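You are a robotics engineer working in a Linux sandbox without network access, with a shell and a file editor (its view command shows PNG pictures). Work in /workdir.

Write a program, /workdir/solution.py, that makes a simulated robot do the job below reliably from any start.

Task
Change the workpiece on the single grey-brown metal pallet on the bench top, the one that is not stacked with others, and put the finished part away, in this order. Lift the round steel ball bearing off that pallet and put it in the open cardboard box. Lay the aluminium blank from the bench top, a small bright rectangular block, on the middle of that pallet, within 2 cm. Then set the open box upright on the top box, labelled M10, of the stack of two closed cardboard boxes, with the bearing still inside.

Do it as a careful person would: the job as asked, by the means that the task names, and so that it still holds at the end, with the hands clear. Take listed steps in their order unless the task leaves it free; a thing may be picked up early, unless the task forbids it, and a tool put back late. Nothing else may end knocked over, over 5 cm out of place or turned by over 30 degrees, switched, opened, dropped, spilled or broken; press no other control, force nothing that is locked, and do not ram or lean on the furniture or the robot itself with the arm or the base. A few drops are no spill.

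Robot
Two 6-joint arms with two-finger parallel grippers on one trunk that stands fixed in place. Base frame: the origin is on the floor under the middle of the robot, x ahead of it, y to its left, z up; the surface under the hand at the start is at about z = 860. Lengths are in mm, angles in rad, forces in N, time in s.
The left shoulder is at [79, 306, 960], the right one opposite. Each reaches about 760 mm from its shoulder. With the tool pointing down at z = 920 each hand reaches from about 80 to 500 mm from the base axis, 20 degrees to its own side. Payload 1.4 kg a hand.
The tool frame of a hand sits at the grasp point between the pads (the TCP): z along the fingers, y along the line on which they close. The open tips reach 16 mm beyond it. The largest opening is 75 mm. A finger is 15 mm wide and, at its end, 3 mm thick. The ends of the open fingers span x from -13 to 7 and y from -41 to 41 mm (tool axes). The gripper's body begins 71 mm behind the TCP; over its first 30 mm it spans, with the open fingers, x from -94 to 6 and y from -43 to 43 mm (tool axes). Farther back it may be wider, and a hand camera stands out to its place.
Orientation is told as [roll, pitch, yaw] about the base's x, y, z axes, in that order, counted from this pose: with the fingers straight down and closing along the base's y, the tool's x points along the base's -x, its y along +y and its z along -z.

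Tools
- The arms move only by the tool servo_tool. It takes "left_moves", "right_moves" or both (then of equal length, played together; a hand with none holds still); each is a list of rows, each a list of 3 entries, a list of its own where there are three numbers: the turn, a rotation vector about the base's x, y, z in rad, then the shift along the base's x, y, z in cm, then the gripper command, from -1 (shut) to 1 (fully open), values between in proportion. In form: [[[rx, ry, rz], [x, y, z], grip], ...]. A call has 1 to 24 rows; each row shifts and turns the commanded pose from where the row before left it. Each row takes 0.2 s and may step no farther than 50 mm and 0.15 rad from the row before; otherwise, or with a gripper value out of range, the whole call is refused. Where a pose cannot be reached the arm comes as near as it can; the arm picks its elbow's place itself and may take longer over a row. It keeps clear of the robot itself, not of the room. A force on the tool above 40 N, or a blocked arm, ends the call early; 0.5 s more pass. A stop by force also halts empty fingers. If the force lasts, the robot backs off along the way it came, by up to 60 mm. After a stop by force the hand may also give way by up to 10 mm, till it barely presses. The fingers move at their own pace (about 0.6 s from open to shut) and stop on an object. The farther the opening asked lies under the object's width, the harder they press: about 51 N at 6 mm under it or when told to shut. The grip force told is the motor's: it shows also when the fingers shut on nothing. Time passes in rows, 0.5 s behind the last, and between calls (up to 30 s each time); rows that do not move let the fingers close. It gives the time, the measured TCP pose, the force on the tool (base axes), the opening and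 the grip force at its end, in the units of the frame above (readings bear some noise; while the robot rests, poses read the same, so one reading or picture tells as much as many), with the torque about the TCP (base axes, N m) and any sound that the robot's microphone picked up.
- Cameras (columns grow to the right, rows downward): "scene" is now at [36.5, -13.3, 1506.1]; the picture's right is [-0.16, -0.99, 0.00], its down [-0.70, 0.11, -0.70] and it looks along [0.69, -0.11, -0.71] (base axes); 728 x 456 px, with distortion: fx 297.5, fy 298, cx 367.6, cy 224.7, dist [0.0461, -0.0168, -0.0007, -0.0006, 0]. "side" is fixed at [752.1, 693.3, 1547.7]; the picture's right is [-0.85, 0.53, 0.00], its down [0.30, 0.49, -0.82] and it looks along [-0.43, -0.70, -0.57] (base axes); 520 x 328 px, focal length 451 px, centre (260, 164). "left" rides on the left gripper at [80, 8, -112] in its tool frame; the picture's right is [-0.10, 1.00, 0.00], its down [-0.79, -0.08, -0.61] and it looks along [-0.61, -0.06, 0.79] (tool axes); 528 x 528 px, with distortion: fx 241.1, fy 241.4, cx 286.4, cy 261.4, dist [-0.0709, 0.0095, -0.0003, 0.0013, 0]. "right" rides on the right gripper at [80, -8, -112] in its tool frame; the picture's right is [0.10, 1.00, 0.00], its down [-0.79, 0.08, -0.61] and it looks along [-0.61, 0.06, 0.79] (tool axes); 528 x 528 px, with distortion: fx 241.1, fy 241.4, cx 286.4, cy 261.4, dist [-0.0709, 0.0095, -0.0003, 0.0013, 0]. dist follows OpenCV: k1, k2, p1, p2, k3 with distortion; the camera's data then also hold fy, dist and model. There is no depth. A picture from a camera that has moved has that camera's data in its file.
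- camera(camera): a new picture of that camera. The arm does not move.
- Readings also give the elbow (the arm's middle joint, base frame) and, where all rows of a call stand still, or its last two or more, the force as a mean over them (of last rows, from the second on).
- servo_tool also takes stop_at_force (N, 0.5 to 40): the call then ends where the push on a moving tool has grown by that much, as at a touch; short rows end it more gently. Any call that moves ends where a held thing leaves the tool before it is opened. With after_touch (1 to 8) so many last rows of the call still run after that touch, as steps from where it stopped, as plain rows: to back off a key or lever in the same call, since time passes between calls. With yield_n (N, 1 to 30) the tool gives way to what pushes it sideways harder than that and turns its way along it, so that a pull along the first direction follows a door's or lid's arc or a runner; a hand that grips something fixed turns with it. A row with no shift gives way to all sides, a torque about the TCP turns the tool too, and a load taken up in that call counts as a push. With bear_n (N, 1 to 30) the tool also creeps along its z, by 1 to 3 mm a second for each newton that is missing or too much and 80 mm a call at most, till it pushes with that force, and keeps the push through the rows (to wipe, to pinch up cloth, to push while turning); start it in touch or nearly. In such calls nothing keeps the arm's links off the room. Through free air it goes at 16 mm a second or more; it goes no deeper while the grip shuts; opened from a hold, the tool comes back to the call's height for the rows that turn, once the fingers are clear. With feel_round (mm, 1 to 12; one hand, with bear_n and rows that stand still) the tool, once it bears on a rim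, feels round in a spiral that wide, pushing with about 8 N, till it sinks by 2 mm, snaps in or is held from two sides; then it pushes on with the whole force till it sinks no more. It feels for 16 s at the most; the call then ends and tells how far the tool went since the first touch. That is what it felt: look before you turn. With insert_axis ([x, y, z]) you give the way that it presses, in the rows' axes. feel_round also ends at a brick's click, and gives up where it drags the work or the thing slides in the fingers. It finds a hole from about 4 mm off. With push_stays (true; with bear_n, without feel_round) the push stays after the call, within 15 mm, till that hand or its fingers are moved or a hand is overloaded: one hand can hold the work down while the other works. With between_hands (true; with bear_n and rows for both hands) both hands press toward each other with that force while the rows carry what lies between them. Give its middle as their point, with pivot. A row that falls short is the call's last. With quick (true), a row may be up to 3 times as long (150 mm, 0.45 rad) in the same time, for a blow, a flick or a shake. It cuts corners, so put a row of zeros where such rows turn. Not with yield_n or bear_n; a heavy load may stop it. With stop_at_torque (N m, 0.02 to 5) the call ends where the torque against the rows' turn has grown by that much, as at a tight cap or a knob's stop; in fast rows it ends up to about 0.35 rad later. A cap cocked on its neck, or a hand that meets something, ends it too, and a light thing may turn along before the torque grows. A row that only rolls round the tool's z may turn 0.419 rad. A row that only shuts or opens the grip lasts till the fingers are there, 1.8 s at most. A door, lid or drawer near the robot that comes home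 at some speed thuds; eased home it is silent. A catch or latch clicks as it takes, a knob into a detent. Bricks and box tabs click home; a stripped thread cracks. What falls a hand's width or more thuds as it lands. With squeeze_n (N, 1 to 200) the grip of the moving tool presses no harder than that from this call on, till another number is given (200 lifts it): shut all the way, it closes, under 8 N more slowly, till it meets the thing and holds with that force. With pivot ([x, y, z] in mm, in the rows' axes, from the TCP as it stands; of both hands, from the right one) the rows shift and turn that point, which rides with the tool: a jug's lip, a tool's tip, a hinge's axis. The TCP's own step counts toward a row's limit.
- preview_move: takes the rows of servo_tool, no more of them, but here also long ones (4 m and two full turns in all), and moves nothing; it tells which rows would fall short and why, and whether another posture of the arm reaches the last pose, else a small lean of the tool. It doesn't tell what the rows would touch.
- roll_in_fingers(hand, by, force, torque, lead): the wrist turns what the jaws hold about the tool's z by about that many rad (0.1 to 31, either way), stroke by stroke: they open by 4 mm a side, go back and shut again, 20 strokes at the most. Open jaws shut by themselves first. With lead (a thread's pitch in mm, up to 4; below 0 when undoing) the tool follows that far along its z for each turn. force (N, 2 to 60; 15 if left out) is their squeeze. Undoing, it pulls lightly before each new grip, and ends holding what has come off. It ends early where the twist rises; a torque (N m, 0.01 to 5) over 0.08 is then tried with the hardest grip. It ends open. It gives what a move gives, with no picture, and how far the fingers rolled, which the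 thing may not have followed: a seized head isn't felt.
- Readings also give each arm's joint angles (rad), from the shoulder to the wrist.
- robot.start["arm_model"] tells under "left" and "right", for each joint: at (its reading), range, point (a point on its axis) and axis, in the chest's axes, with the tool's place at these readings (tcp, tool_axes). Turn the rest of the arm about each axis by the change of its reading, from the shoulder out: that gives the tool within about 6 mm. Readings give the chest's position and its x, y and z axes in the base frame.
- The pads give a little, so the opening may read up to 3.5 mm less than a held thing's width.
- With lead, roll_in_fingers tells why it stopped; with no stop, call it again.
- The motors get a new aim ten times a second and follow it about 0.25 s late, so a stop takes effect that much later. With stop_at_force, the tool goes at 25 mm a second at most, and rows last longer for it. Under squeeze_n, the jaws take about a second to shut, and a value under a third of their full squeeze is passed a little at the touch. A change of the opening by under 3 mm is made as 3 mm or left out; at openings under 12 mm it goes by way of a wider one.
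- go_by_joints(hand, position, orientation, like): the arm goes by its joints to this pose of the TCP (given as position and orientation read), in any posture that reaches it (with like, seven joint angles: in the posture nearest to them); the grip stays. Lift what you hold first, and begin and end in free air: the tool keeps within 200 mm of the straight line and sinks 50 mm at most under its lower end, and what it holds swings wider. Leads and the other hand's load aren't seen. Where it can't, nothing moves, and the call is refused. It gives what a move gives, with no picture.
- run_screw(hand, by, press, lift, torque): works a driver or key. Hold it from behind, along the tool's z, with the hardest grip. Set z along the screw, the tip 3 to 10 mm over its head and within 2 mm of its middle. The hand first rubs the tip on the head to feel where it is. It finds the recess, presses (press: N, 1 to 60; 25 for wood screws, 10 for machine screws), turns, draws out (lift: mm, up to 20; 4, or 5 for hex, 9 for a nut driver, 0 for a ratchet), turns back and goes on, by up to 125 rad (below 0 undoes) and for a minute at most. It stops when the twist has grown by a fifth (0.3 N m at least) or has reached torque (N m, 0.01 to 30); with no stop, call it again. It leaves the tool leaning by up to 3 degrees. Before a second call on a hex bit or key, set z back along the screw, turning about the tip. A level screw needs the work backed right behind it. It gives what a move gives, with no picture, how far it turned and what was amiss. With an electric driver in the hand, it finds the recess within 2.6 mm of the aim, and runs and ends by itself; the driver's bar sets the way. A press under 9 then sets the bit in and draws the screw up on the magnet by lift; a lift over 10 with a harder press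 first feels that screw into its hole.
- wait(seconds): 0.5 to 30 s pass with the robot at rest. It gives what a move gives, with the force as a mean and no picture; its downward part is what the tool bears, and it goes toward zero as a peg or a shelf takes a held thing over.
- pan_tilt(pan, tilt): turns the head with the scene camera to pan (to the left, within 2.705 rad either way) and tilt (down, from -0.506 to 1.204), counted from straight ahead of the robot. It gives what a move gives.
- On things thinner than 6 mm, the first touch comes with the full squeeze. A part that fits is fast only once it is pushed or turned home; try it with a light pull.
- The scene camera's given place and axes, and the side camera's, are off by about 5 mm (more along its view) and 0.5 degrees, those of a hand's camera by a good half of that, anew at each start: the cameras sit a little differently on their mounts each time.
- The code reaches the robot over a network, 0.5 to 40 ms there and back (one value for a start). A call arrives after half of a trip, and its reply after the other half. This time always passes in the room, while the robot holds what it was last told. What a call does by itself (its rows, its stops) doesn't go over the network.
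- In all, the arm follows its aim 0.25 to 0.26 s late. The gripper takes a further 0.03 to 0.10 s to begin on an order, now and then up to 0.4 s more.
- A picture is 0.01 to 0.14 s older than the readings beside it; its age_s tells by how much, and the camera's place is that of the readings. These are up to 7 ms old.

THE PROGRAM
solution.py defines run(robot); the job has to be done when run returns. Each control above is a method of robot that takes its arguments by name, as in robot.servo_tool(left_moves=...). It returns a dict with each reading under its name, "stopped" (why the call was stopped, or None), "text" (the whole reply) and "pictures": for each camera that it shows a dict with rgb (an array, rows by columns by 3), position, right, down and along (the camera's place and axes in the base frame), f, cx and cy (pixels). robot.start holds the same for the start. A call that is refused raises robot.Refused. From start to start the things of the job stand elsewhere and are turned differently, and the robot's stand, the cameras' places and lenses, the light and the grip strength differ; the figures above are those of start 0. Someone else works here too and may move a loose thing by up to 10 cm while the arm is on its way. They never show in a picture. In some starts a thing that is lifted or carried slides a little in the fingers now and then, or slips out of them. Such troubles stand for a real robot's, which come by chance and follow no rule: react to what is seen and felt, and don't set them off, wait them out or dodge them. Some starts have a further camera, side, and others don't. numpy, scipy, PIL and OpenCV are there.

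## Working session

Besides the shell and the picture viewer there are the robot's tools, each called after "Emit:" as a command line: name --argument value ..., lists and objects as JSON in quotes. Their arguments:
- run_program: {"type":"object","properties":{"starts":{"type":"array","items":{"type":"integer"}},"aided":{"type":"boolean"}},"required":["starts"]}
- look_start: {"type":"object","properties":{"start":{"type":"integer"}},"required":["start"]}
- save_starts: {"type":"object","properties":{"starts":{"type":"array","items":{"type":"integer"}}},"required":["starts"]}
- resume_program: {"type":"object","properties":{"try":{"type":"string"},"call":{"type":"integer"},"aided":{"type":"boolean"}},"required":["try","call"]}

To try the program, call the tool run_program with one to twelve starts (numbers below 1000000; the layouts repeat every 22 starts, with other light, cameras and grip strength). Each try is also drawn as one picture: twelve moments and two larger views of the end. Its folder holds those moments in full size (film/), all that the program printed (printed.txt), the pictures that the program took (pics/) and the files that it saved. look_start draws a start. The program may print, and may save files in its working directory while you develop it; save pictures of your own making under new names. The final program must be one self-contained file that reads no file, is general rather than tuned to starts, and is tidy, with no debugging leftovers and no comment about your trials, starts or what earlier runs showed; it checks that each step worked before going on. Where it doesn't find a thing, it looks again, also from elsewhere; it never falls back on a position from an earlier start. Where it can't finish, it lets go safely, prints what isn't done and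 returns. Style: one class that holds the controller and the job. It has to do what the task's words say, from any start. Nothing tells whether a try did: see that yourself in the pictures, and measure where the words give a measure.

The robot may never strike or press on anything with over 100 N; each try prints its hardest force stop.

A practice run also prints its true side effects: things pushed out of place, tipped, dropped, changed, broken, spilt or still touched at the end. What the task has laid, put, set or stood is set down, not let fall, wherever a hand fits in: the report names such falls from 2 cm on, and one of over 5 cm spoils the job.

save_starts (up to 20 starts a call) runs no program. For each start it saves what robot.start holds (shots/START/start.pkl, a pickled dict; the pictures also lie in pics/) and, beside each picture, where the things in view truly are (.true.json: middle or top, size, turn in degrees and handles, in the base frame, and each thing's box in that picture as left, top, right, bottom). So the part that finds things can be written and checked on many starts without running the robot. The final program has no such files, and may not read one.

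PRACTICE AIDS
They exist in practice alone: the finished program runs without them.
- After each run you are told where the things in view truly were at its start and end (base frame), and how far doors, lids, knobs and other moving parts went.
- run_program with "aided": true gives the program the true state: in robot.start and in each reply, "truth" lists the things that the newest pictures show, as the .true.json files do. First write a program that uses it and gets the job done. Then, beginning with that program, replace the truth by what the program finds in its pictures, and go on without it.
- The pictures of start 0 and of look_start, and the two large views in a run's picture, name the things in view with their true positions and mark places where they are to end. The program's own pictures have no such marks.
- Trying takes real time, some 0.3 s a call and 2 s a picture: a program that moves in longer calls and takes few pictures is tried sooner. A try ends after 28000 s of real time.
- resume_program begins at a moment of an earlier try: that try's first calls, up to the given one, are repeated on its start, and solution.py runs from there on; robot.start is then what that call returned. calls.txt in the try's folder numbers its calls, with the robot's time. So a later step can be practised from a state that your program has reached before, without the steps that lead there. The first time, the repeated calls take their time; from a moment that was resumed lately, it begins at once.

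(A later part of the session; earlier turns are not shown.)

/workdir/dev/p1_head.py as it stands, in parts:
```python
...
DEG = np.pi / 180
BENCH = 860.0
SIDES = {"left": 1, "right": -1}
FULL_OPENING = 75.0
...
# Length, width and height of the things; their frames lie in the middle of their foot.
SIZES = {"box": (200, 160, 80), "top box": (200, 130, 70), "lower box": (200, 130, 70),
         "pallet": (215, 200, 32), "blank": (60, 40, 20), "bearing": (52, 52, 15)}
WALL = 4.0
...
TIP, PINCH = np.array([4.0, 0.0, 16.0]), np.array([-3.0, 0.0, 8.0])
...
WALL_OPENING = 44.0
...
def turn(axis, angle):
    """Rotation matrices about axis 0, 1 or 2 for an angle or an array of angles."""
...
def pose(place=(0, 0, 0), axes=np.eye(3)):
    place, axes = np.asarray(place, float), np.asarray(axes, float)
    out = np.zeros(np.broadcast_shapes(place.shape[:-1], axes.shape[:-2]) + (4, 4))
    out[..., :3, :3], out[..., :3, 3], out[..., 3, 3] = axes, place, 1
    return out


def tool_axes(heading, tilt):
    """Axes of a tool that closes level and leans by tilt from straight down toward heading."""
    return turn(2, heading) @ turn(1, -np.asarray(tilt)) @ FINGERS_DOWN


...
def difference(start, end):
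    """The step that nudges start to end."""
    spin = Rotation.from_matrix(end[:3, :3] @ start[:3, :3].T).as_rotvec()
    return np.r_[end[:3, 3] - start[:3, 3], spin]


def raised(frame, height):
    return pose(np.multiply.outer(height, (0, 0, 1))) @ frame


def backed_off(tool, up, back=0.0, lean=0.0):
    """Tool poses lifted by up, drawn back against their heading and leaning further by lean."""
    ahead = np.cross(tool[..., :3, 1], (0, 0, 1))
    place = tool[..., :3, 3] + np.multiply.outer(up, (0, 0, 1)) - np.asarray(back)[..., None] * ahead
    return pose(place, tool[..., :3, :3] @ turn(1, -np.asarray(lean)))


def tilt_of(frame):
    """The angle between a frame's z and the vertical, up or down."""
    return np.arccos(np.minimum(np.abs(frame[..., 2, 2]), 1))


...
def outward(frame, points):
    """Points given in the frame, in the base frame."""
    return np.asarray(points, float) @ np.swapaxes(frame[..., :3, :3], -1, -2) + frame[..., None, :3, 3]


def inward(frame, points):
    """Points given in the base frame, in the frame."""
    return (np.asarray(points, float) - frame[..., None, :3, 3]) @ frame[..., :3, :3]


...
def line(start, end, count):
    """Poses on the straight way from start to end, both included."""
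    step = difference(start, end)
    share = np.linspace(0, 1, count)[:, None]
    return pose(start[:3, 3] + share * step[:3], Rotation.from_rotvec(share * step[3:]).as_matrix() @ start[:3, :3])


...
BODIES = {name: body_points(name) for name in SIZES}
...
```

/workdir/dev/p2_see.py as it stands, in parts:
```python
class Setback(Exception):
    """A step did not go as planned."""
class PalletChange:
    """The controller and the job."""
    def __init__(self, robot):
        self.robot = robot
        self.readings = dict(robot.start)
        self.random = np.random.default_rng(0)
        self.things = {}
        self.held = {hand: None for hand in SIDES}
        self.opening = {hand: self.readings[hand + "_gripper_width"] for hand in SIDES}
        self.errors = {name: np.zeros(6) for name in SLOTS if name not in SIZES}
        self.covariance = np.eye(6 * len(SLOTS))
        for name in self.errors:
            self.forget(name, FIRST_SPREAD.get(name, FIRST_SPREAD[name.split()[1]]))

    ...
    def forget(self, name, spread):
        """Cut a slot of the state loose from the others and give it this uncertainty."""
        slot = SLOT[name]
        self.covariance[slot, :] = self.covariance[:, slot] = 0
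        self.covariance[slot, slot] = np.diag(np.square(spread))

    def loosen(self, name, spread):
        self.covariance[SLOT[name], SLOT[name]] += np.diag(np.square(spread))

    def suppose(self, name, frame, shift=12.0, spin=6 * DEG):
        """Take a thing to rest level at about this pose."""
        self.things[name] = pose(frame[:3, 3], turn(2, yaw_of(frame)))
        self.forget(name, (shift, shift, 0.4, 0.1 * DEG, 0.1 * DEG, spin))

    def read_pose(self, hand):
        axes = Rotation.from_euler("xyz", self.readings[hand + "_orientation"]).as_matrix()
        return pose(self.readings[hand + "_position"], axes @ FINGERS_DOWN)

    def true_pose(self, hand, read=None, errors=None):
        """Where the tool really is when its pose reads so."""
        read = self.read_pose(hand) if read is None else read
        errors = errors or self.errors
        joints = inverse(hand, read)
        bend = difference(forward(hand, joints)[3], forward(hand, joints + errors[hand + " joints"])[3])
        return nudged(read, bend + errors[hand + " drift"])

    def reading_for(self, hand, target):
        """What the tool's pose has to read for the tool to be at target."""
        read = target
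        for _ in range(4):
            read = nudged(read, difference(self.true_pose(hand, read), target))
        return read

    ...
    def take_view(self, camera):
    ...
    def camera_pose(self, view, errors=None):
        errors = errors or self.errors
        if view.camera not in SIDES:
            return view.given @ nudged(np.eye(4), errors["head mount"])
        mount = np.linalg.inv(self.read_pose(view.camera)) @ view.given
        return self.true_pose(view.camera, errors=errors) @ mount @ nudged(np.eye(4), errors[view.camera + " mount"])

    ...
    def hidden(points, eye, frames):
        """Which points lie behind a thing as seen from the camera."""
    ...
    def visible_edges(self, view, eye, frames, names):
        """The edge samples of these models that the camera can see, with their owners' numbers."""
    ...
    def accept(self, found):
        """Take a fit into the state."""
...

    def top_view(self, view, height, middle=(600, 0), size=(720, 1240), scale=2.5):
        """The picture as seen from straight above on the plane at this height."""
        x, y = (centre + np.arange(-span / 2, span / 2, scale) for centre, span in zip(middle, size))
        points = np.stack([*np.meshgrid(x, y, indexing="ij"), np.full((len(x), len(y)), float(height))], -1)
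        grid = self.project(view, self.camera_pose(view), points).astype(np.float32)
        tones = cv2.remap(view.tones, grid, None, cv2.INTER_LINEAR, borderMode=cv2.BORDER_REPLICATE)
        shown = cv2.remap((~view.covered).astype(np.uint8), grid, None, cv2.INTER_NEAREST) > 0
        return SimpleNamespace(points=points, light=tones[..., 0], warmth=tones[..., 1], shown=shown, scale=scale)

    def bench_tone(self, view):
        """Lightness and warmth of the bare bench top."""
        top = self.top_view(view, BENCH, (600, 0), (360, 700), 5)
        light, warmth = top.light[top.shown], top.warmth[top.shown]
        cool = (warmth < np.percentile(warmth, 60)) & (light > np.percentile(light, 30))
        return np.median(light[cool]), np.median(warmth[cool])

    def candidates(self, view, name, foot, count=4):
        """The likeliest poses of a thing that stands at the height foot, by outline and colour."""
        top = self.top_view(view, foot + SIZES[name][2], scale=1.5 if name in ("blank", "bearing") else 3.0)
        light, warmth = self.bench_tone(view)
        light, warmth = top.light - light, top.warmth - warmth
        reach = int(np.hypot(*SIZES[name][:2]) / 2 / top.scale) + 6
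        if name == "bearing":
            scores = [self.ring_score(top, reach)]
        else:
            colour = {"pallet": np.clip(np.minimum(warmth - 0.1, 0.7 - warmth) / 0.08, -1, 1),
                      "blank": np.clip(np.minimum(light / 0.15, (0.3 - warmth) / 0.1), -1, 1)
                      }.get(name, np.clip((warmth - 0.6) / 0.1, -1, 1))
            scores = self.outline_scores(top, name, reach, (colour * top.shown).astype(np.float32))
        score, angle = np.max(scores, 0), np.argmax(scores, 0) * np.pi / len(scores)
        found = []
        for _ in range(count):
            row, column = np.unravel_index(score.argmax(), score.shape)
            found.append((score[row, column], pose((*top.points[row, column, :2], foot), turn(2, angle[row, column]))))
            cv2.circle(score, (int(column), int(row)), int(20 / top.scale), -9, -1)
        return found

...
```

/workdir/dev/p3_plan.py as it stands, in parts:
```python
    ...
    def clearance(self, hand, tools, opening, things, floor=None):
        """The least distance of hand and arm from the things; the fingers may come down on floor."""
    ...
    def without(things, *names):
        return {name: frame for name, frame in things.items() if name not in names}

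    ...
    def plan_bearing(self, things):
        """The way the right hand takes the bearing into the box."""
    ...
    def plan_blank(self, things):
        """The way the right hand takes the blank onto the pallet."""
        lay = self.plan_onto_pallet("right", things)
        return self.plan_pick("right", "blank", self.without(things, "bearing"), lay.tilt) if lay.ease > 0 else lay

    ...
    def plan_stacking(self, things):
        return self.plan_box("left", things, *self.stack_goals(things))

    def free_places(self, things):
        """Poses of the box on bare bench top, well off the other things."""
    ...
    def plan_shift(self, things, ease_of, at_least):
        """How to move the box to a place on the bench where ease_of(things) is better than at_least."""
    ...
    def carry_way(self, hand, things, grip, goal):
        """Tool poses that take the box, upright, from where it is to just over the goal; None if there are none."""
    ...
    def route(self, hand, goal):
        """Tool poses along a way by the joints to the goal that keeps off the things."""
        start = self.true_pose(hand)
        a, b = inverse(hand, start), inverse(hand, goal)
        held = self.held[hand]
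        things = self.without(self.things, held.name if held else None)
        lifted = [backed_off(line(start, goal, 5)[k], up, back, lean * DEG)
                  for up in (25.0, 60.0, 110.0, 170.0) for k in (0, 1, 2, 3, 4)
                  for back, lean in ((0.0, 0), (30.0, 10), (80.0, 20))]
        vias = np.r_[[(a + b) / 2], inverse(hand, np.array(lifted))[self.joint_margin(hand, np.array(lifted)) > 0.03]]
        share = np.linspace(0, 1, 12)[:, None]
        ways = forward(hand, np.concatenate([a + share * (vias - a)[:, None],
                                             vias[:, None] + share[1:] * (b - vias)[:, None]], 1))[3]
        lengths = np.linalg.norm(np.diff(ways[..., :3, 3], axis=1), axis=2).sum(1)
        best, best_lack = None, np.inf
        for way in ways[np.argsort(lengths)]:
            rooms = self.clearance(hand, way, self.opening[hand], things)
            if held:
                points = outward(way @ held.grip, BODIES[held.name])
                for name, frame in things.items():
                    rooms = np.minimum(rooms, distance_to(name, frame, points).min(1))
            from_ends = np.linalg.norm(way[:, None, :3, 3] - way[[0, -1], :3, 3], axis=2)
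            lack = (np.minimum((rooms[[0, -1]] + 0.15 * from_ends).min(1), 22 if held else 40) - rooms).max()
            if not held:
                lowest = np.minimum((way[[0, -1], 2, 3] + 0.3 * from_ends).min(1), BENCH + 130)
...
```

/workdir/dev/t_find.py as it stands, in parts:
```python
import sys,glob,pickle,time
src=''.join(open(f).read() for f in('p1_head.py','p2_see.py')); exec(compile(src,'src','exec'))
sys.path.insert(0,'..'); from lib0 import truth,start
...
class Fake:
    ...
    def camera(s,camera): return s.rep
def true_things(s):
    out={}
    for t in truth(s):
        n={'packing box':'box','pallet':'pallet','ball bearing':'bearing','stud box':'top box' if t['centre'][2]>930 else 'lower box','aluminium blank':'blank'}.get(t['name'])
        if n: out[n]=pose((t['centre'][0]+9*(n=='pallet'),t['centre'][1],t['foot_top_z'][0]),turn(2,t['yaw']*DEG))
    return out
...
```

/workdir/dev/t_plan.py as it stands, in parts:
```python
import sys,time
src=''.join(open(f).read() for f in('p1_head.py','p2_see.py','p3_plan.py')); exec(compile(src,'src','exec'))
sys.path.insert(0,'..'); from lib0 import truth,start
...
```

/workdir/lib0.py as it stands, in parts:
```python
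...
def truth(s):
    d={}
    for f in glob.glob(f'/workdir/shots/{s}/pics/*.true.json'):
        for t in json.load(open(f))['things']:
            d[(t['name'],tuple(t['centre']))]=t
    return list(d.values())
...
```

View /workdir/v/a.png

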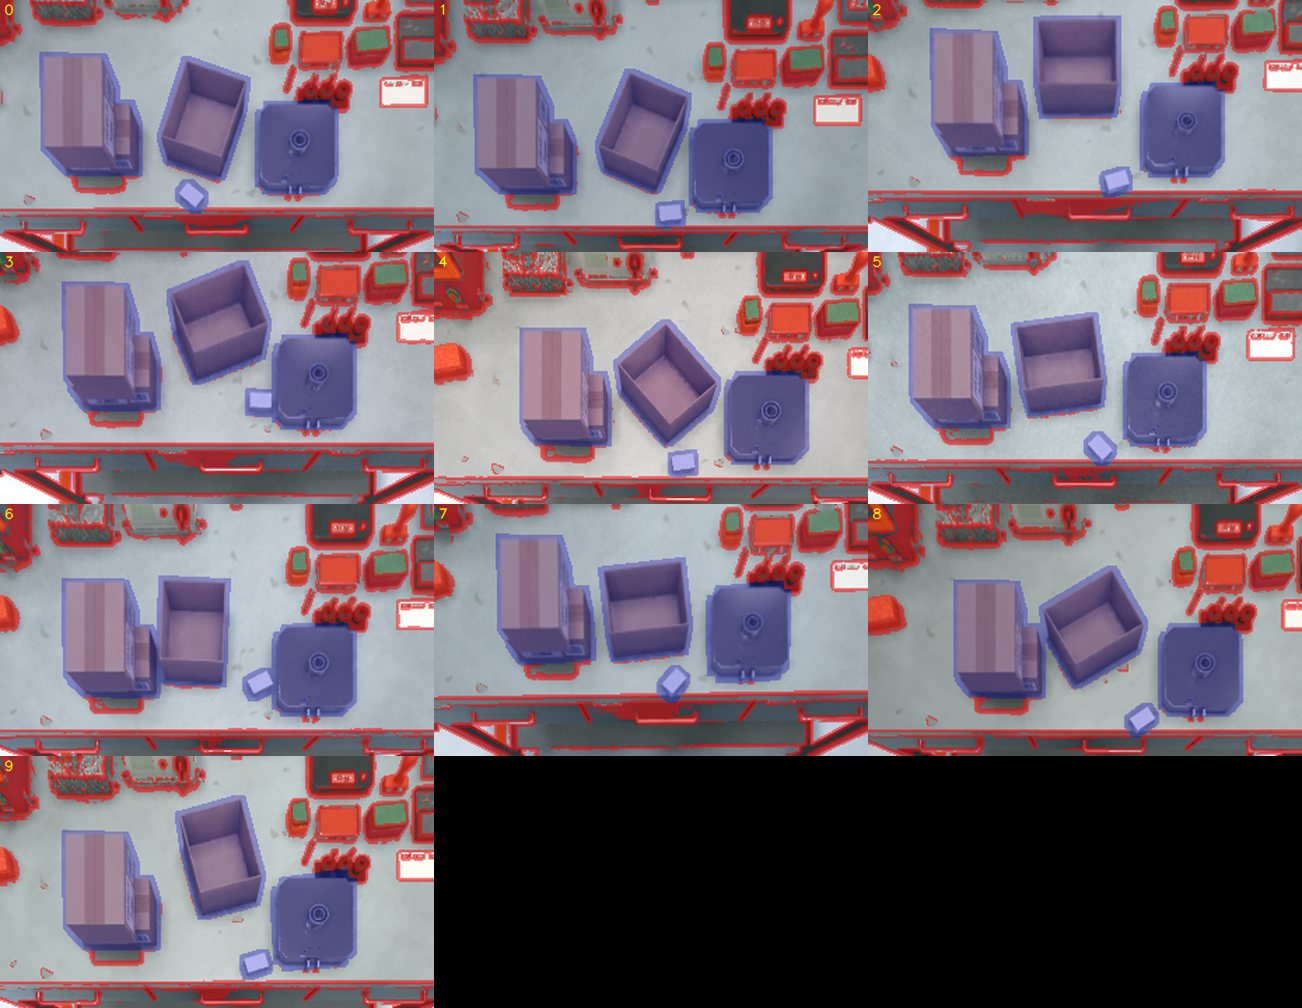

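```bash
cd /workdir/dev; cat > p4_look.py <<'EOF'

    # ------------------------------------------------------------------ looking

    def support_of(self, name, frame=None):
        """What a thing rests on, by its known pose or by this one; None if on nothing."""
        frame = self.things.get(name) if frame is None else frame
        if frame is None:
            return None
        for support, height in self.resting_heights(name).items():
            if abs(frame[2, 3] - height) < 3.5:
                if support not in self.things:
                    return support
                local = inward(self.things[support], frame[None, :3, 3])[0]
                if np.all(np.abs(local[:2]) < np.array(SIZES[support][:2]) / 2):
                    return support
        return None

    def resting_heights(self, name):
        """What a thing may rest on, with the height of its foot there."""
        if name == "top box":
            return {"stack": BENCH + SIZES["lower box"][2]}
        supports = {"bearing": ("box", "pallet"), "blank": ("box", "pallet"), "box": ("top box",)}.get(name, ())
        heights = {support: self.things[support][2, 3] + (WALL if support == "box" else SIZES[support][2])
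                   for support in supports if support in self.things}
        return {**heights, "bench": BENCH}

    def confirm(self, view):
        """Fit the known things to a picture; the names of those that it shows where they were expected."""
        eye = self.camera_pose(view)
        names = [name for name in self.things if len(self.visible_edges(view, eye, self.things, [name])[0]) > 4]
        while names:
            found = self.fit(view, names)
            if not found:
                break
            poor = [name for name in names if found.share[name] < GOOD_FIT]
            if not poor:
                self.accept(found)
                return {name for name in names if found.length[name] > 30}
            worst = min(found.share[name] for name in poor)
            names = [name for name in names if name not in poor or found.share[name] > worst + 0.15]
        return set()

    def find(self, view, name):
        """Search a picture for a thing wherever it may rest; where it isn't found, nothing changes."""
        things, covariance = dict(self.things), self.covariance.copy()
        best, best_worth = None, LEAST_WORTH[name]
        for support, foot in self.resting_heights(name).items():
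            region = (self.things[support][:2, 3], (300, 300)) if support in things and name != "box" else WORK_AREA
            for score, frame in self.candidates(view, name, foot, region):
                if score + 1 > best_worth and self.support_of(name, frame) == support:
                    self.suppose(name, frame)
                    found = self.fit(view, [name])
                    if found and found.share[name] > GOOD_FIT and score + found.share[name] > best_worth:
                        best, best_worth = frame, score + found.share[name]
        self.things, self.covariance = things, covariance
        if best is not None:
            contents = self.contents() if name == "box" else {}
            self.suppose(name, best)
            self.accept(self.fit(view, [name]))
            for inside, place in contents.items():
                self.suppose(inside, self.things["box"] @ place)
        return best is not None

    def contents(self):
        """The things in the open box, with their poses in it."""
        return {name: np.linalg.inv(self.things["box"]) @ frame
                for name, frame in self.things.items() if self.support_of(name) == "box"}

    def find_lower_box(self, view):
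        """The lower box lies under the top box, turned as the picture shows best."""
        def share(frame):
            self.suppose("lower box", frame, spin=10 * DEG)
            found = self.fit(view, ["lower box"])
            return found.share["lower box"] if found else 0
        under = raised(self.things["top box"], -SIZES["lower box"][2])
        self.suppose("lower box", max(under @ pose((0, 0, 0), turn(2, np.arange(0, 180, 30) * DEG)), key=share))

    def look(self, camera, *wanted):
        """Refine what is known from a new picture, search it for wanted things, and name those not seen."""
        view = self.take_view(camera)
        for name in self.things:
            self.loosen(name, RESTLESS if name in wanted else np.multiply(RESTLESS, 0.3))
        for hand, held in self.held.items():
            if held:
                self.forget(held.name, IN_HAND)
        seen = self.confirm(view)
        carried = {held.name for held in self.held.values() if held}
        for name in wanted:
            if name not in seen | carried and self.find(view, name):
                seen |= {name} | self.confirm(view)
        for hand, held in self.held.items():
            if held and held.name in seen:
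                held.grip = np.linalg.inv(self.true_pose(hand)) @ self.things[held.name]
        self.carry_along()
        self.view = view
        return [name for name in wanted if name not in seen]

    def carry_along(self):
        """Held things, and what is in them, go with the hand."""
        for hand, held in self.held.items():
            if held:
                self.things[held.name] = self.true_pose(hand) @ held.grip
                for name, place in held.contents.items():
                    self.things[name] = self.things[held.name] @ place

    def survey(self):
        """Find all things anew, with the hands out of the way; look from elsewhere for what is missing."""
        for hand in SIDES:
            self.park(hand)
        missing = [name for name in SIZES if name != "lower box"]
        for name, frame in list(self.things.items()):
            self.suppose(name, frame, 5.0, 2 * DEG)
        for pan, tilt in HEAD_VIEWS:
            self.readings.update(self.robot.pan_tilt(pan=pan, tilt=tilt))
            missing = self.look("scene", *missing)
            if "top box" in self.things and "lower box" not in self.things:
                self.find_lower_box(self.view)
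                self.confirm(self.view)
            if (pan, tilt) == HEAD_VIEWS[0]:
                self.chart_bench(self.view)
            missing = self.unaccounted(missing)
            if not missing:
                return
        for hand in SIDES:
            self.look_out(hand)
            missing = self.unaccounted(self.look(hand, *missing))
            self.park(hand)
            if not missing:
                return
        self.things = self.without(self.things, *missing)
        raise Setback("cannot find the " + " or the ".join(missing))

    def unaccounted(self, missing):
        """Of things that aren't seen, those that the open box doesn't hide."""
        return [name for name in missing if self.support_of(name) != "box" and name != self.support_of("box")]

    def chart_bench(self, view):
        """Note for each place how far it is from the bench's edge and from clutter."""
        top = self.top_view(view, BENCH, WORK_AREA, 4.0)
        slope = np.hypot(*(cv2.Sobel(top.light, cv2.CV_32F, dx, 1 - dx) for dx in (0, 1))) / 8 / top.scale
        known = self.hidden(top.points.reshape(-1, 3) + (0, 0, 1), self.camera_pose(view), self.things)
        known = cv2.dilate(known.reshape(slope.shape).astype(np.uint8), np.ones((7, 7), np.uint8)) > 0
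        odd = ((slope > 0.012) | (np.abs(top.warmth - self.bench_tone(view)[1]) > 0.3) | ~top.shown) & ~known
        _, patch, sizes, _ = cv2.connectedComponentsWithStats(odd.astype(np.uint8))
        bare = ~odd | (sizes[patch, cv2.CC_STAT_AREA] < 30)
        _, patch = cv2.connectedComponents(bare.astype(np.uint8), connectivity=4)
        bare = patch == np.bincount(patch[bare]).argmax()
        top.margin = cv2.distanceTransform(bare.astype(np.uint8), cv2.DIST_L2, 5) * top.scale
        self.chart = top

    def bench_margin(self, points):
        """How far points lie inside the bare bench top."""
        cells = np.round((points[..., :2] - self.chart.points[0, 0, :2]) / self.chart.scale).astype(int)
        cells = np.clip(cells, 0, np.array(self.chart.margin.shape) - 1)
        return self.chart.margin[cells[..., 0], cells[..., 1]]

    def look_out(self, hand):
        """Look over the bench from high up, which also gauges the arm and its camera."""
        self.travel(hand, LOOKOUTS[hand])
        self.look(hand)
        self.gauged.add(hand)

    # ------------------------------------------------------------------ moving

    def servo(self, hand, steps):
        """Play steps, each a shift and a turn, with the grip as it was last set."""
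        grip = 2 * self.opening[hand] / FULL_OPENING - 1
        for first in range(0, len(steps), 24):
            part = np.array(steps[first:first + 24])
            rows = [[step[3:].tolist(), (step[:3] / 10).tolist(), grip] for step in part]
            self.readings.update(self.robot.servo_tool(**{hand + "_moves": rows}))
            travelled = np.linalg.norm(part * (1, 1, 1, 150, 150, 150), axis=1).sum()
            self.loosen(hand + " drift", np.multiply(DRIFT, np.sqrt(0.03 + travelled / 200)))
            self.carry_along()
            if self.readings["stopped"]:
                raise Setback(f"the {hand} hand was stopped: {self.readings['stopped']}")

    def move(self, hand, way, pace):
        """Take the tool through these poses, by at most pace mm to a row."""
        reads = [self.read_pose(hand)] + [self.reading_for(hand, tool) for tool in way]
        steps = []
        for start, end in zip(reads, reads[1:]):
            step = difference(start, end)
            count = int(max(np.linalg.norm(step[:3]), 300 * np.linalg.norm(step[3:])) / pace) + 1
            steps += [step / count] * count
        self.servo(hand, steps)

    def settle(self, hand, target, tolerance=2.0):
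        """Make up for what the soft joints leave undone."""
        for number in range(4):
            miss = difference(self.true_pose(hand), target)
            off = max(np.linalg.norm(miss[:3]), 90 * np.linalg.norm(miss[3:]))
            if off < tolerance or number == 3:
                break
            self.move(hand, [target], SLOW)
        if off > 14:
            raise Setback(f"the {hand} hand stays {off:.0f} mm off its aim")

    def reach(self, hand, target, tolerance=2.0):
        self.move(hand, [target], SLOW)
        self.settle(hand, target, tolerance)

    def travel(self, hand, goal):
        self.move(hand, self.route(hand, goal), STEADY if self.held[hand] else BRISK)
        self.settle(hand, goal, 6.0)

    def set_opening(self, hand, opening):
        self.opening[hand] = min(opening, FULL_OPENING)
        self.servo(hand, [np.zeros(6)])

    def width(self, hand):
        return self.readings[hand + "_gripper_width"]

    def withdraw(self, hand):
        """Leave the work by the way that was noted on going in."""
        way, self.way_out[hand] = self.way_out[hand], []
        if way:
            self.move(hand, way, SLOW)

    def park(self, hand):
        self.withdraw(hand)
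        if np.linalg.norm(difference(self.read_pose(hand), PARKS[hand])[:3]) > 40:
            self.move(hand, self.route(hand, PARKS[hand]), BRISK)

    def touch_down(self, hand, target):
        """Lower what the hand holds to about the target, in small steps, till it rests."""
        self.reach(hand, raised(target, 18.0))
        self.move(hand, [raised(target, 6.0)], SLOW)
        heights = [self.true_pose(hand)[2, 3]]
        while len(heights) < 14 and heights[-1] > target[2, 3] - 14:
            self.servo(hand, [np.array([0, 0, -3.0, 0, 0, 0])])
            heights.append(self.true_pose(hand)[2, 3])
            if len(heights) > 2 and heights[-3] - heights[-1] < 2.2 and heights[-1] < target[2, 3] + 9:
                return
        raise Setback(f"the {self.held[hand].name} finds no rest where it should")
EOF
cat > p5_job.py <<'EOF'

    # ------------------------------------------------------------------ handling things

    def watch(self, hand, name):
        """Look at a thing with a hand's camera; it has to be about where it was thought to be."""
        before = self.things[name]
        if self.look(hand, name):
            raise Setback(f"the {hand} hand doesn't see the {name}")
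        change = difference(before, self.things[name])
        if np.linalg.norm(change[:3]) > 22 or (name != "bearing" and np.linalg.norm(change[3:]) > 12 * DEG):
            raise Setback(f"the {name} isn't where it was")

    def approach(self, hand, name, stages):
        """Go through tool poses that are meant for a thing as it is known now, and look again at each."""
        stages = np.linalg.inv(self.things[name]) @ np.array(stages)
        if hand not in self.gauged:
            self.look_out(hand)
        self.travel(hand, self.things[name] @ stages[0])
        for number, stage in enumerate(stages):
            self.way_out[hand] = list(self.things[name] @ stages[:number][::-1])
            for _ in range(3):
                if number:
                    self.reach(hand, self.things[name] @ stage)
                self.watch(hand, name)
                miss = difference(self.true_pose(hand), self.things[name] @ stage)
                if np.linalg.norm(miss[:3]) < 3.5 and np.linalg.norm(miss[3:]) < 2 * DEG:
                    break
                if not number:
                    self.reach(hand, self.things[name] @ stage)

    def grasp(self, hand, name, width):
        """Shut the fingers on a thing and note how it sits in them."""
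        contents = self.contents() if name == "box" else {}
        self.set_opening(hand, 0.0)
        if not width - 5 < self.width(hand) < width + 4:
            raise Setback(f"the fingers shut to {self.width(hand):.0f} mm, not on the {name}")
        self.held[hand] = SimpleNamespace(name=name, width=width, contents=contents, home=self.things[name],
                                          grip=np.linalg.inv(self.true_pose(hand)) @ self.things[name])

    def check_hold(self, hand):
        """See that the hand still holds its thing, and how."""
        held = self.held[hand]
        if abs(self.width(hand) - held.width) > 8 or (self.look(hand, held.name) and held.name == "box"):
            raise Setback(f"the {held.name} isn't in the hand as it was")

    def release(self, hand, foot):
        """Open the fingers on a thing that rests at this height."""
        held, self.held[hand] = self.held[hand], None
        self.set_opening(hand, {"box": WALL_OPENING, "bearing": held.width + 12}.get(held.name, FULL_OPENING))
        for name in [held.name, *held.contents]:
            level = foot if name == held.name else foot + WALL
            self.suppose(name, raised(self.things[name], level - self.things[name][2, 3]), 5.0, 3 * DEG)

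    def pick(self, name, plan):
        """Take the bearing or the blank with the right hand and lift it clear."""
        if plan.ease <= 0:
            raise Setback(f"the {name} cannot be reached")
        self.set_opening("right", plan.opening)
        self.approach("right", name, line(plan.above, plan.at, 3))
        self.grasp("right", name, plan.width)
        self.withdraw("right")
        self.check_hold("right")

    def lay(self, onto, planner):
        """Lay what the right hand holds on the pallet or in the box, and see that it is there."""
        name = self.held["right"].name
        plan = planner("right", self.things, self.held["right"].grip)
        if plan.ease <= 0:
            raise Setback(f"the {onto} cannot be reached with the {name}")
        spot = np.linalg.inv(self.things[onto]) @ plan.at @ self.held["right"].grip
        self.approach("right", onto, [plan.above])
        self.check_hold("right")
        self.way_out["right"] = [self.true_pose("right")]
        self.set_down("right", self.things[onto] @ spot, self.resting_heights(name)[onto])
        if self.look("right", name) or self.support_of(name) != onto:
            raise Setback(f"the {name} isn't seen on the {onto}")

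    def set_down(self, hand, frame, foot):
        """Bring the held thing to this pose, lower it till it rests at the height foot, let go and withdraw."""
        held = self.held[hand]
        target = frame @ np.linalg.inv(held.grip)
        lowest = np.r_[outward(frame, BODIES[held.name]), outward(target, [TIP])][:, 2].min()
        self.touch_down(hand, raised(target, foot - lowest))
        self.release(hand, foot)
        if held.name == "box":
            self.way_out[hand] = [backed_off(target, 25.0, 12.0), backed_off(target, 55.0, 45.0)]
        self.withdraw(hand)

    def move_box(self, plan, onto):
        """Take the open box by a wall and set it down upright, on the bench or on the top box."""
        hand = plan.hand
        goal = np.linalg.inv(self.things.get(onto, np.eye(4))) @ plan.goal
        at = self.things["box"] @ plan.grip
        self.set_opening(hand, WALL_OPENING)
        self.approach(hand, "box", [backed_off(at, 62.0, 35.0), at])
        self.grasp(hand, "box", WALL)
        self.move(hand, [raised(self.true_pose(hand), 18.0)], SLOW)
        self.check_hold(hand)
        held = self.held[hand]
        if self.things["box"][2, 3] < held.home[2, 3] + 4 or tilt_of(self.things["box"]) > 12 * DEG:
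            raise Setback("the box doesn't come up level")
        way = self.carry_way(hand, self.things, np.linalg.inv(held.grip), self.things.get(onto, np.eye(4)) @ goal)
        if not way:
            raise Setback("there is no free way for the box")
        self.way_out[hand] = []
        self.move(hand, way, STEADY)
        for _ in range(2):
            self.check_hold(hand)
            self.reach(hand, raised(self.things.get(onto, np.eye(4)) @ goal, 18.0) @ np.linalg.inv(held.grip))
        self.set_down(hand, self.things.get(onto, np.eye(4)) @ goal, plan.goal[2, 3])
        if self.look(hand, "box") or self.support_of("box") != onto:
            raise Setback(f"the box isn't seen upright on the {onto}")

    def recover(self):
        """After a setback, put down what is held and leave the work."""
        for hand, held in self.held.items():
            if held:
                self.release(hand, held.home[2, 3])
            self.withdraw(hand)

    # ------------------------------------------------------------------ the job

    def open_steps(self):
        """The steps that aren't done, in their order."""
        placed = self.support_of("blank") == "pallet" and np.linalg.norm(
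            (self.things["blank"] - self.things["pallet"])[:2, 3]) < 12
        done = {"bearing into the box": self.support_of("bearing") == "box", "blank onto the pallet": placed,
                "box onto the stack": self.support_of("box") == "top box"}
        return [step for step in done if not done[step]]

    def make_room(self, steps):
        """Where the open box stands badly for these steps, move it to a better place on the bench."""
        planners = {"bearing into the box": self.plan_bearing, "blank onto the pallet": self.plan_blank,
                    "box onto the stack": self.plan_stacking}

        def ease_of(things):
            ease = 1.0
            for step in steps:
                ease = min(ease, planners[step](things).ease) if ease > 0 else ease
            return ease
        ease = ease_of(self.things)
        if ease < (0.3 if self.shifted else 0.7):
            plan = self.plan_shift(self.things, ease_of, max(ease + 0.15, 0.1))
            if plan:
                self.shifted = True
                self.move_box(plan, "bench")
                return True
        return False

    def work(self):
        """Look over the bench and do the next step; True when none is left."""
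        self.survey()
        steps = self.open_steps()
        if not steps or self.make_room(steps):
            return not steps
        if steps[0] == "bearing into the box":
            self.pick("bearing", self.plan_bearing(self.things))
            self.lay("box", self.plan_into_box)
        elif steps[0] == "blank onto the pallet":
            self.pick("blank", self.plan_blank(self.things))
            self.lay("pallet", self.plan_onto_pallet)
        else:
            plan = self.plan_stacking(self.things)
            if plan.ease <= 0:
                raise Setback("the box cannot be taken to the stack")
            self.move_box(plan, "top box")
        return False

    def run(self):
        for hand in SIDES:
            tool = self.read_pose(hand)
            self.move(hand, [raised(tool, max(BENCH + 140 - tool[2, 3], 0)), PARKS[hand]], BRISK)
        setbacks = 0
        while setbacks < 4:
            try:
                if self.work():
                    print("The job is done.")
                    return
            except (Setback, self.robot.Refused) as setback:
                print("Setback:", setback)
                setbacks += 1
                self.recover()
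        print("Not done:", ", ".join(self.open_steps()))


def run(robot):
    PalletChange(robot).run()
EOF
python - <<'EOF'
import re
p=open('p1_head.py').read()
p=p.replace('''SIZES = {"box": (200, 160, 80), "top box": (200, 130, 70), "lower box": (200, 130, 70),
         "pallet": (215, 200, 32), "blank": (60, 40, 20), "bearing": (52, 52, 15)}''','''SIZES = {"top box": (200, 130, 70), "lower box": (200, 130, 70), "box": (200, 160, 80),
         "pallet": (215, 200, 32), "blank": (60, 40, 20), "bearing": (52, 52, 15)}''')
p+='''DRIFT = (2, 2, 2, 0.4 * DEG, 0.4 * DEG, 0.4 * DEG)
RESTLESS = (1.5, 1.5, 0, 0, 0, 0.7 * DEG)
IN_HAND = (4, 4, 4, 4 * DEG, 4 * DEG, 4 * DEG)

# Finding: the middle and size of the searched area, and how well a thing has to suit a picture.
WORK_AREA = (600, 0), (720, 1240)
GOOD_FIT = 0.55
LEAST_WORTH = {"top box": 1.6, "box": 1.6, "pallet": 1.5, "blank": 1.55, "bearing": 1.3}
HEAD_VIEWS = [(0.0, 0.9), (-0.35, 0.75), (0.35, 0.75)]

# Moving: mm to a row, and where the hands wait and look out.
SLOW, STEADY, BRISK = 12.0, 22.0, 40.0
PARKS = {hand: pose((210, 490 * side, 1080), tool_axes(50 * DEG * side, 20 * DEG)) for hand, side in SIDES.items()}
LOOKOUTS = {"left": pose((330, 200, 1130), tool_axes(-25 * DEG, 35 * DEG)),
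            "right": pose((330, -200, 1100), tool_axes(25 * DEG, 30 * DEG))}
'''
open('p1_head.py','w').write(p)
p=open('p2_see.py').read()
p=p.replace('''        self.opening = {hand: self.readings[hand + "_gripper_width"] for hand in SIDES}
''','''        self.opening = {hand: FULL_OPENING for hand in SIDES}
        self.way_out = {hand: [] for hand in SIDES}
        self.gauged = set()
        self.shifted = False
        self.view = self.chart = None
''')
p=p.replace('''        self.forget(name, (shift, shift, 0.4, 0.1 * DEG, 0.1 * DEG, spin))''','''        self.forget(name, (shift, shift, 0.4, 0.1 * DEG, 0.1 * DEG, 0.1 * DEG if name == "bearing" else spin))''')
p=p.replace('''def top_view(self, view, height, middle=(600, 0), size=(720, 1240), scale=2.5):
        """The picture as seen from straight above on the plane at this height."""
        x, y = (centre + np.arange(-span / 2, span / 2, scale) for centre, span in zip(middle, size))''','''def top_view(self, view, height, region, scale):
        """A region of the picture as seen from straight above on the plane at this height."""
        x, y = (centre + np.arange(-span / 2, span / 2, scale) for centre, span in zip(*region))''')
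p=p.replace("top = self.top_view(view, BENCH, (600, 0), (360, 700), 5)\n        light, warmth = top.light[top.shown], top.warmth[top.shown]","top = self.top_view(view, BENCH, ((600, 0), (360, 700)), 5)\n        shown = top.shown | (top.shown.sum() < 50)\n        light, warmth = top.light[shown], top.warmth[shown]")
p=p.replace("cool = (warmth < np.percentile(warmth, 60)) & (light > np.percentile(light, 30))","cool = (warmth <= np.percentile(warmth, 60)) & (light >= np.percentile(light, 30))")
p=p.replace("def candidates(self, view, name, foot, count=4):","def candidates(self, view, name, foot, region, count=4):")
p=p.replace("top = self.top_view(view, foot + SIZES[name][2], scale=1.5 if name in (\"blank\", \"bearing\") else 3.0)","top = self.top_view(view, foot + SIZES[name][2], region, 1.5 if name in (\"blank\", \"bearing\") else 3.0)")
open('p2_see.py','w').write(p)
p=open('p3_plan.py').read()
p=p.replace("self.clearance(hand, way, self.opening[hand], things)","self.clearance(hand, way, self.width(hand), things)")
p=p.replace("things = self.without(self.things, held.name if held else None)","things = self.without(self.things, held.name, *held.contents) if held else self.things")
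open('p3_plan.py','w').write(p)
EOF
cat > dev_tail.py <<'EOF'


# ---- development only
import pickle, time, copy, traceback
np.set_printoptions(precision=1, suppress=True, linewidth=200)
NAMES = {'packing box': 'box', 'pallet': 'pallet', 'ball bearing': 'bearing', 'aluminium blank': 'blank'}


def truth_of(rep):
    out = {}
    for t in rep.get('truth') or []:
        n = NAMES.get(t['name']) or (t['name'] == 'stud box' and ('top box' if t['centre'][2] > 930 else 'lower box'))
        if n and not (n == 'pallet' and (t['centre'][1] < -480 or t['centre'][0] > 700)):
            out[n] = t
    return out


class Logged:
    def __init__(s, robot):
        s.r = robot; s.start = robot.start; s.Refused = robot.Refused; s.log = []; s.truth = {}

    def __getattr__(s, name):
        def call(**k):
            rep = getattr(s.r, name)(**k)
            s.log.append((name, k, {a: b for a, b in rep.items() if a != 'pictures'}))
            if name == 'camera':
                s.last_pic = rep; s.truth = truth_of(rep)
            return rep
        return call


class Dev(PalletChange):
    def __init__(s, robot):
        super().__init__(robot); s.notes = open('notes.txt', 'w'); s.snaps = []

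    def note(s, *a):
        print('%3d %5.1f' % (len(s.robot.log), s.readings['clock']), *a, file=s.notes, flush=True)

    def state(s):
        return copy.deepcopy({k: getattr(s, k) for k in ('things', 'held', 'opening', 'errors', 'covariance', 'way_out', 'gauged', 'shifted')} | {'readings': {k: v for k, v in s.readings.items() if k != 'pictures'}})

    def fit(s, view, names):
        f = super().fit(view, names)
        s.fits.append(' '.join('%s %.2f/%d' % (n[:3], f.share[n], f.length[n]) for n in f.share if f.length[n]) if f else 'none')
        return f
    fits = []

    def look(s, camera, *wanted):
        st = s.state(); s.fits = []; t = time.process_time()
        miss = super().look(camera, *wanted)
        s.snaps.append(dict(call=len(s.robot.log), camera=camera, wanted=wanted, before=st, after=s.state(), rep=s.robot.last_pic))
        err = ''
        for n, tr in s.robot.truth.items():
            if n in s.things:
                e = outward(s.things[n], [(-9 * (n == 'pallet'), 0, SIZES[n][2] / 2)])[0] - tr['centre']
                if n in wanted or np.abs(e).max() > 6 or any(h and h.name == n for h in s.held.values()):
                    err += ' %s%s' % (n[:3], e.round().astype(int)) + (' tilt %.0f/%.0f' % (tilt_of(s.things[n]) / DEG, tr['tilt']) if tr.get('tilt', 0) > 1.5 or tilt_of(s.things[n]) > 1.5 * DEG else '')
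        s.note('look', camera, wanted, 'MISS %s' % miss if miss else '', '|', ' ; '.join(s.fits[-4:] if len(s.fits) < 7 else ['%d fits' % len(s.fits), s.fits[-1]]), '|', err, '%.1fs' % (time.process_time() - t))
        return miss

    def servo(s, hand, steps):
        a = s.true_pose(hand)
        try:
            super().servo(hand, steps)
        finally:
            b = s.true_pose(hand)
            s.note('   servo', hand[0], len(steps), 'ask', np.sum(steps, 0)[:3], 'got', difference(a, b)[:3], 'at', b[:3, 3], 'tilt %.0f' % (tilt_of(b) / DEG), 'F', np.array(s.readings[hand + '_ft_force']), 'w', s.width(hand), s.readings['stopped'] or '')


def traced(name):
    def method(s, *a, **k):
        s.note(name.upper(), *[x for x in a if isinstance(x, (str, int, float))])
        try:
            return getattr(PalletChange, name)(s, *a, **k)
        except Setback as e:
            if not hasattr(e, 'told'):
                e.told = True; s.note('SETBACK', e)
            raise
    return method


for _n in TRACED if 'TRACED' in globals() else 'survey pick lay move_box set_down touch_down grasp release recover look_out work'.split():
    setattr(Dev, _n, traced(_n))


def run(robot):
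    r = Logged(robot); J = Dev(r)
    try:
        J.run()
    except Exception:
        traceback.print_exc(); J.note(traceback.format_exc())
    finally:
        pickle.dump(dict(log=r.log, snaps=J.snaps), open('log.pkl', 'wb'))
EOF
cat > build.sh <<'EOF'
#!/bin/bash
cd /workdir/dev
cat p1_head.py p2_see.py p3_plan.py p4_look.py p5_job.py > final.py
if [ "$1" = final ]; then cp final.py ../solution.py; else cat final.py dev_tail.py > ../solution.py; fi
python -c "import ast;ast.parse(open('../solution.py').read())" && wc -l ../solution.py
EOF
chmod +x build.sh; ./build.sh
cat > t_survey.py <<'EOF'
import sys,glob,pickle,time
exec(compile(open('final.py').read(),'final.py','exec'))
sys.path.insert(0,'..'); from lib0 import truth,start
np.set_printoptions(precision=1,suppress=True,linewidth=170)
exec("class Fake"+open('t_find.py').read().split("class Fake")[1].split("if __name__")[0])
for run_ in sorted(glob.glob('../runs/006*'))[:4]:
    s=int(run_.split('start')[1]); L=[r for t,r in pickle.load(open(run_+'/log.pkl','rb')) if t.startswith('pic')]; T=true_things(s)
    rob=Fake(L[0]); rob.pan_tilt=lambda **k:{}; J=PalletChange(rob); t=time.time(); J.survey()
    print(s,{n:(J.things[n]-T[n])[:3,3].round().tolist() for n in J.things},time.time()-t,[J.support_of(n) for n in J.things],J.open_steps(),len(J.free_places(J.things)))
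    t=time.time(); w=J.route('right',LOOKOUTS['right']); print(len(w),time.time()-t); J.survey();print(time.time()-t)
EOF
python t_survey.py
```

```text
1441 ../solution.py
1 {'top box': [-9.0, -6.0, -0.0], 'box': [-8.0, -7.0, -0.0], 'pallet': [-4.0, -11.0, 0.0], 'blank': [-8.0, -6.0, 0.0], 'bearing': [-5.0, -10.0, 0.0], 'lower box': [-10.0, -5.0, -0.0]} 5.7390296459198 ['stack', 'bench', 'bench', 'bench', 'pallet', 'bench'] ['bearing into the box', 'blank onto the pallet', 'box onto the stack'] 1031
22 0.014575004577636719
0.24329018592834473
12 {'top box': [-3.0, 3.0, -0.0], 'box': [-6.0, -1.0, -0.0], 'pallet': [-7.0, -4.0, 0.0], 'blank': [-7.0, -2.0, 0.0], 'bearing': [-6.0, -4.0, 0.0], 'lower box': [-5.0, 2.0, -0.0]} 6.198108673095703 ['stack', 'bench', 'bench', 'bench', 'pallet', 'bench'] ['bearing into the box', 'blank onto the pallet', 'box onto the stack'] 1734
22 0.015932559967041016
0.31140828132629395
13 {'top box': [-8.0, -4.0, -0.0], 'box': [-12.0, -8.0, -0.0], 'pallet': [-12.0, -12.0, 0.0], 'blank': [-12.0, -10.0, 0.0], 'bearing': [-11.0, -12.0, 0.0], 'lower box': [-11.0, -5.0, -0.0]} 6.177208185195923 ['stack', 'bench', 'bench', 'bench', 'pallet', 'bench'] ['bearing into the box', 'blank onto the pallet', 'box onto the stack'] 0
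22 0.015375137329101562
0.2526569366455078
15 {'top box': [1.0, 2.0, 0.0], 'box': [-3.0, -2.0, -0.0], 'pallet': [-6.0, -4.0, 0.0], 'blank': [-5.0, -3.0, 0.0], 'bearing': [-6.0, -4.0, 0.0], 'lower box': [-1.0, 1.0, 0.0]} 6.150443077087402 ['stack', 'bench', 'bench', 'bench', 'pallet', 'bench'] ['bearing into the box', 'blank onto the pallet', 'box onto the stack'] 499
22 0.016924142837524414
0.21467185020446777
```

Emit:
run_program --starts '[0]' --aided true

```text
start 0: the program ran to its end; ended at 170 s after 136 calls; force stops 0; side effects: none; picture: runs/007_start0/film.png
truly, at the start (base frame, mm): ball bearing middle [470.0, -320.0, 899.0], turned 0.0 degrees; packing box middle [544.0, -12.0, 900.0], turned -27.0 degrees; aluminium blank middle [365.0, -88.0, 870.0], turned -3.0 degrees; pallet middle [461.0, -320.0, 876.0], turned 0.0 degrees; stud box middle [480.0, 220.0, 965.0], turned 0.0 degrees; left bench drawer middle [483.0, 453.0, 711.0], slid to 0.0 (shut 0.0, open 380.0); stud box middle [480.0, 220.0, 895.0], turned 90.0 degrees; sanding block middle [630.0, 580.0, 875.0], turned -80.0 degrees; middle bench drawer middle [483.0, -100.0, 711.0], slid to 0.0 (shut 0.0, open 380.0); dowel pin middle [620.0, -355.0, 895.0], turned 0.0 degrees; dowel pin middle [620.0, -400.0, 895.0], turned 0.0 degrees; dowel block middle [620.0, -400.0, 875.0], turned -90.0 degrees; dowel pin middle [650.0, -300.0, 887.0], turned 0.0 degrees; steel plate middle [655.0, 720.0, 870.0], turned 0.0 degrees; marker start button middle [782.0, 530.0, 900.0], slid to -0.0 (shut 0.0, open 4.0); right bench drawer middle [483.0, -653.0, 711.0], slid to 0.0 (shut 0.0, open 380.0)
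truly, at the end (base frame, mm): ball bearing middle [487.0, 223.0, 1011.0], turned 79.0 degrees; packing box middle [487.0, 225.0, 1040.0], turned -1.0 degrees; aluminium blank middle [476.0, -322.0, 902.0], turned -4.0 degrees; pallet middle [461.0, -320.0, 876.0], turned 0.0 degrees; stud box middle [480.0, 220.0, 965.0], turned 0.0 degrees; stud box middle [480.0, 220.0, 895.0], turned 90.0 degrees
truly, parts that move: left bench drawer slides from 0 (shut) to 380 (open) mm: 0 at the start, 0 to 0 on the way, 0 at the end; middle bench drawer slides from 0 (shut) to 380 (open) mm: 0 at the start, 0 to 0 on the way, 0 at the end; marker start button slides from 0 (shut) to 4 (open) mm: -0 at the start, -0 to -0 on the way, -0 at the end; right bench drawer slides from 0 (shut) to 380 (open) mm: 0 at the start, 0 to 0 on the way, 0 at the end; heater switch turns from 0 (shut) to 90 (open) degrees: 0 at the start, 0 to 0 on the way, 0 at the end; cell stop button slides from 0 (shut) to 6 (open) mm: 0 at the start, 0 to 0 on the way, 0 at the end; gauge lifting handle slides from 0 (shut) to 42 (open) mm: -0 at the start, -0 to -0 on the way, -0 at the end
Setback: the right hand was stopped: stopped in row 6 (right hand): the held thing left the tool; the commanded pose is now the measured one
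The job is done.
```

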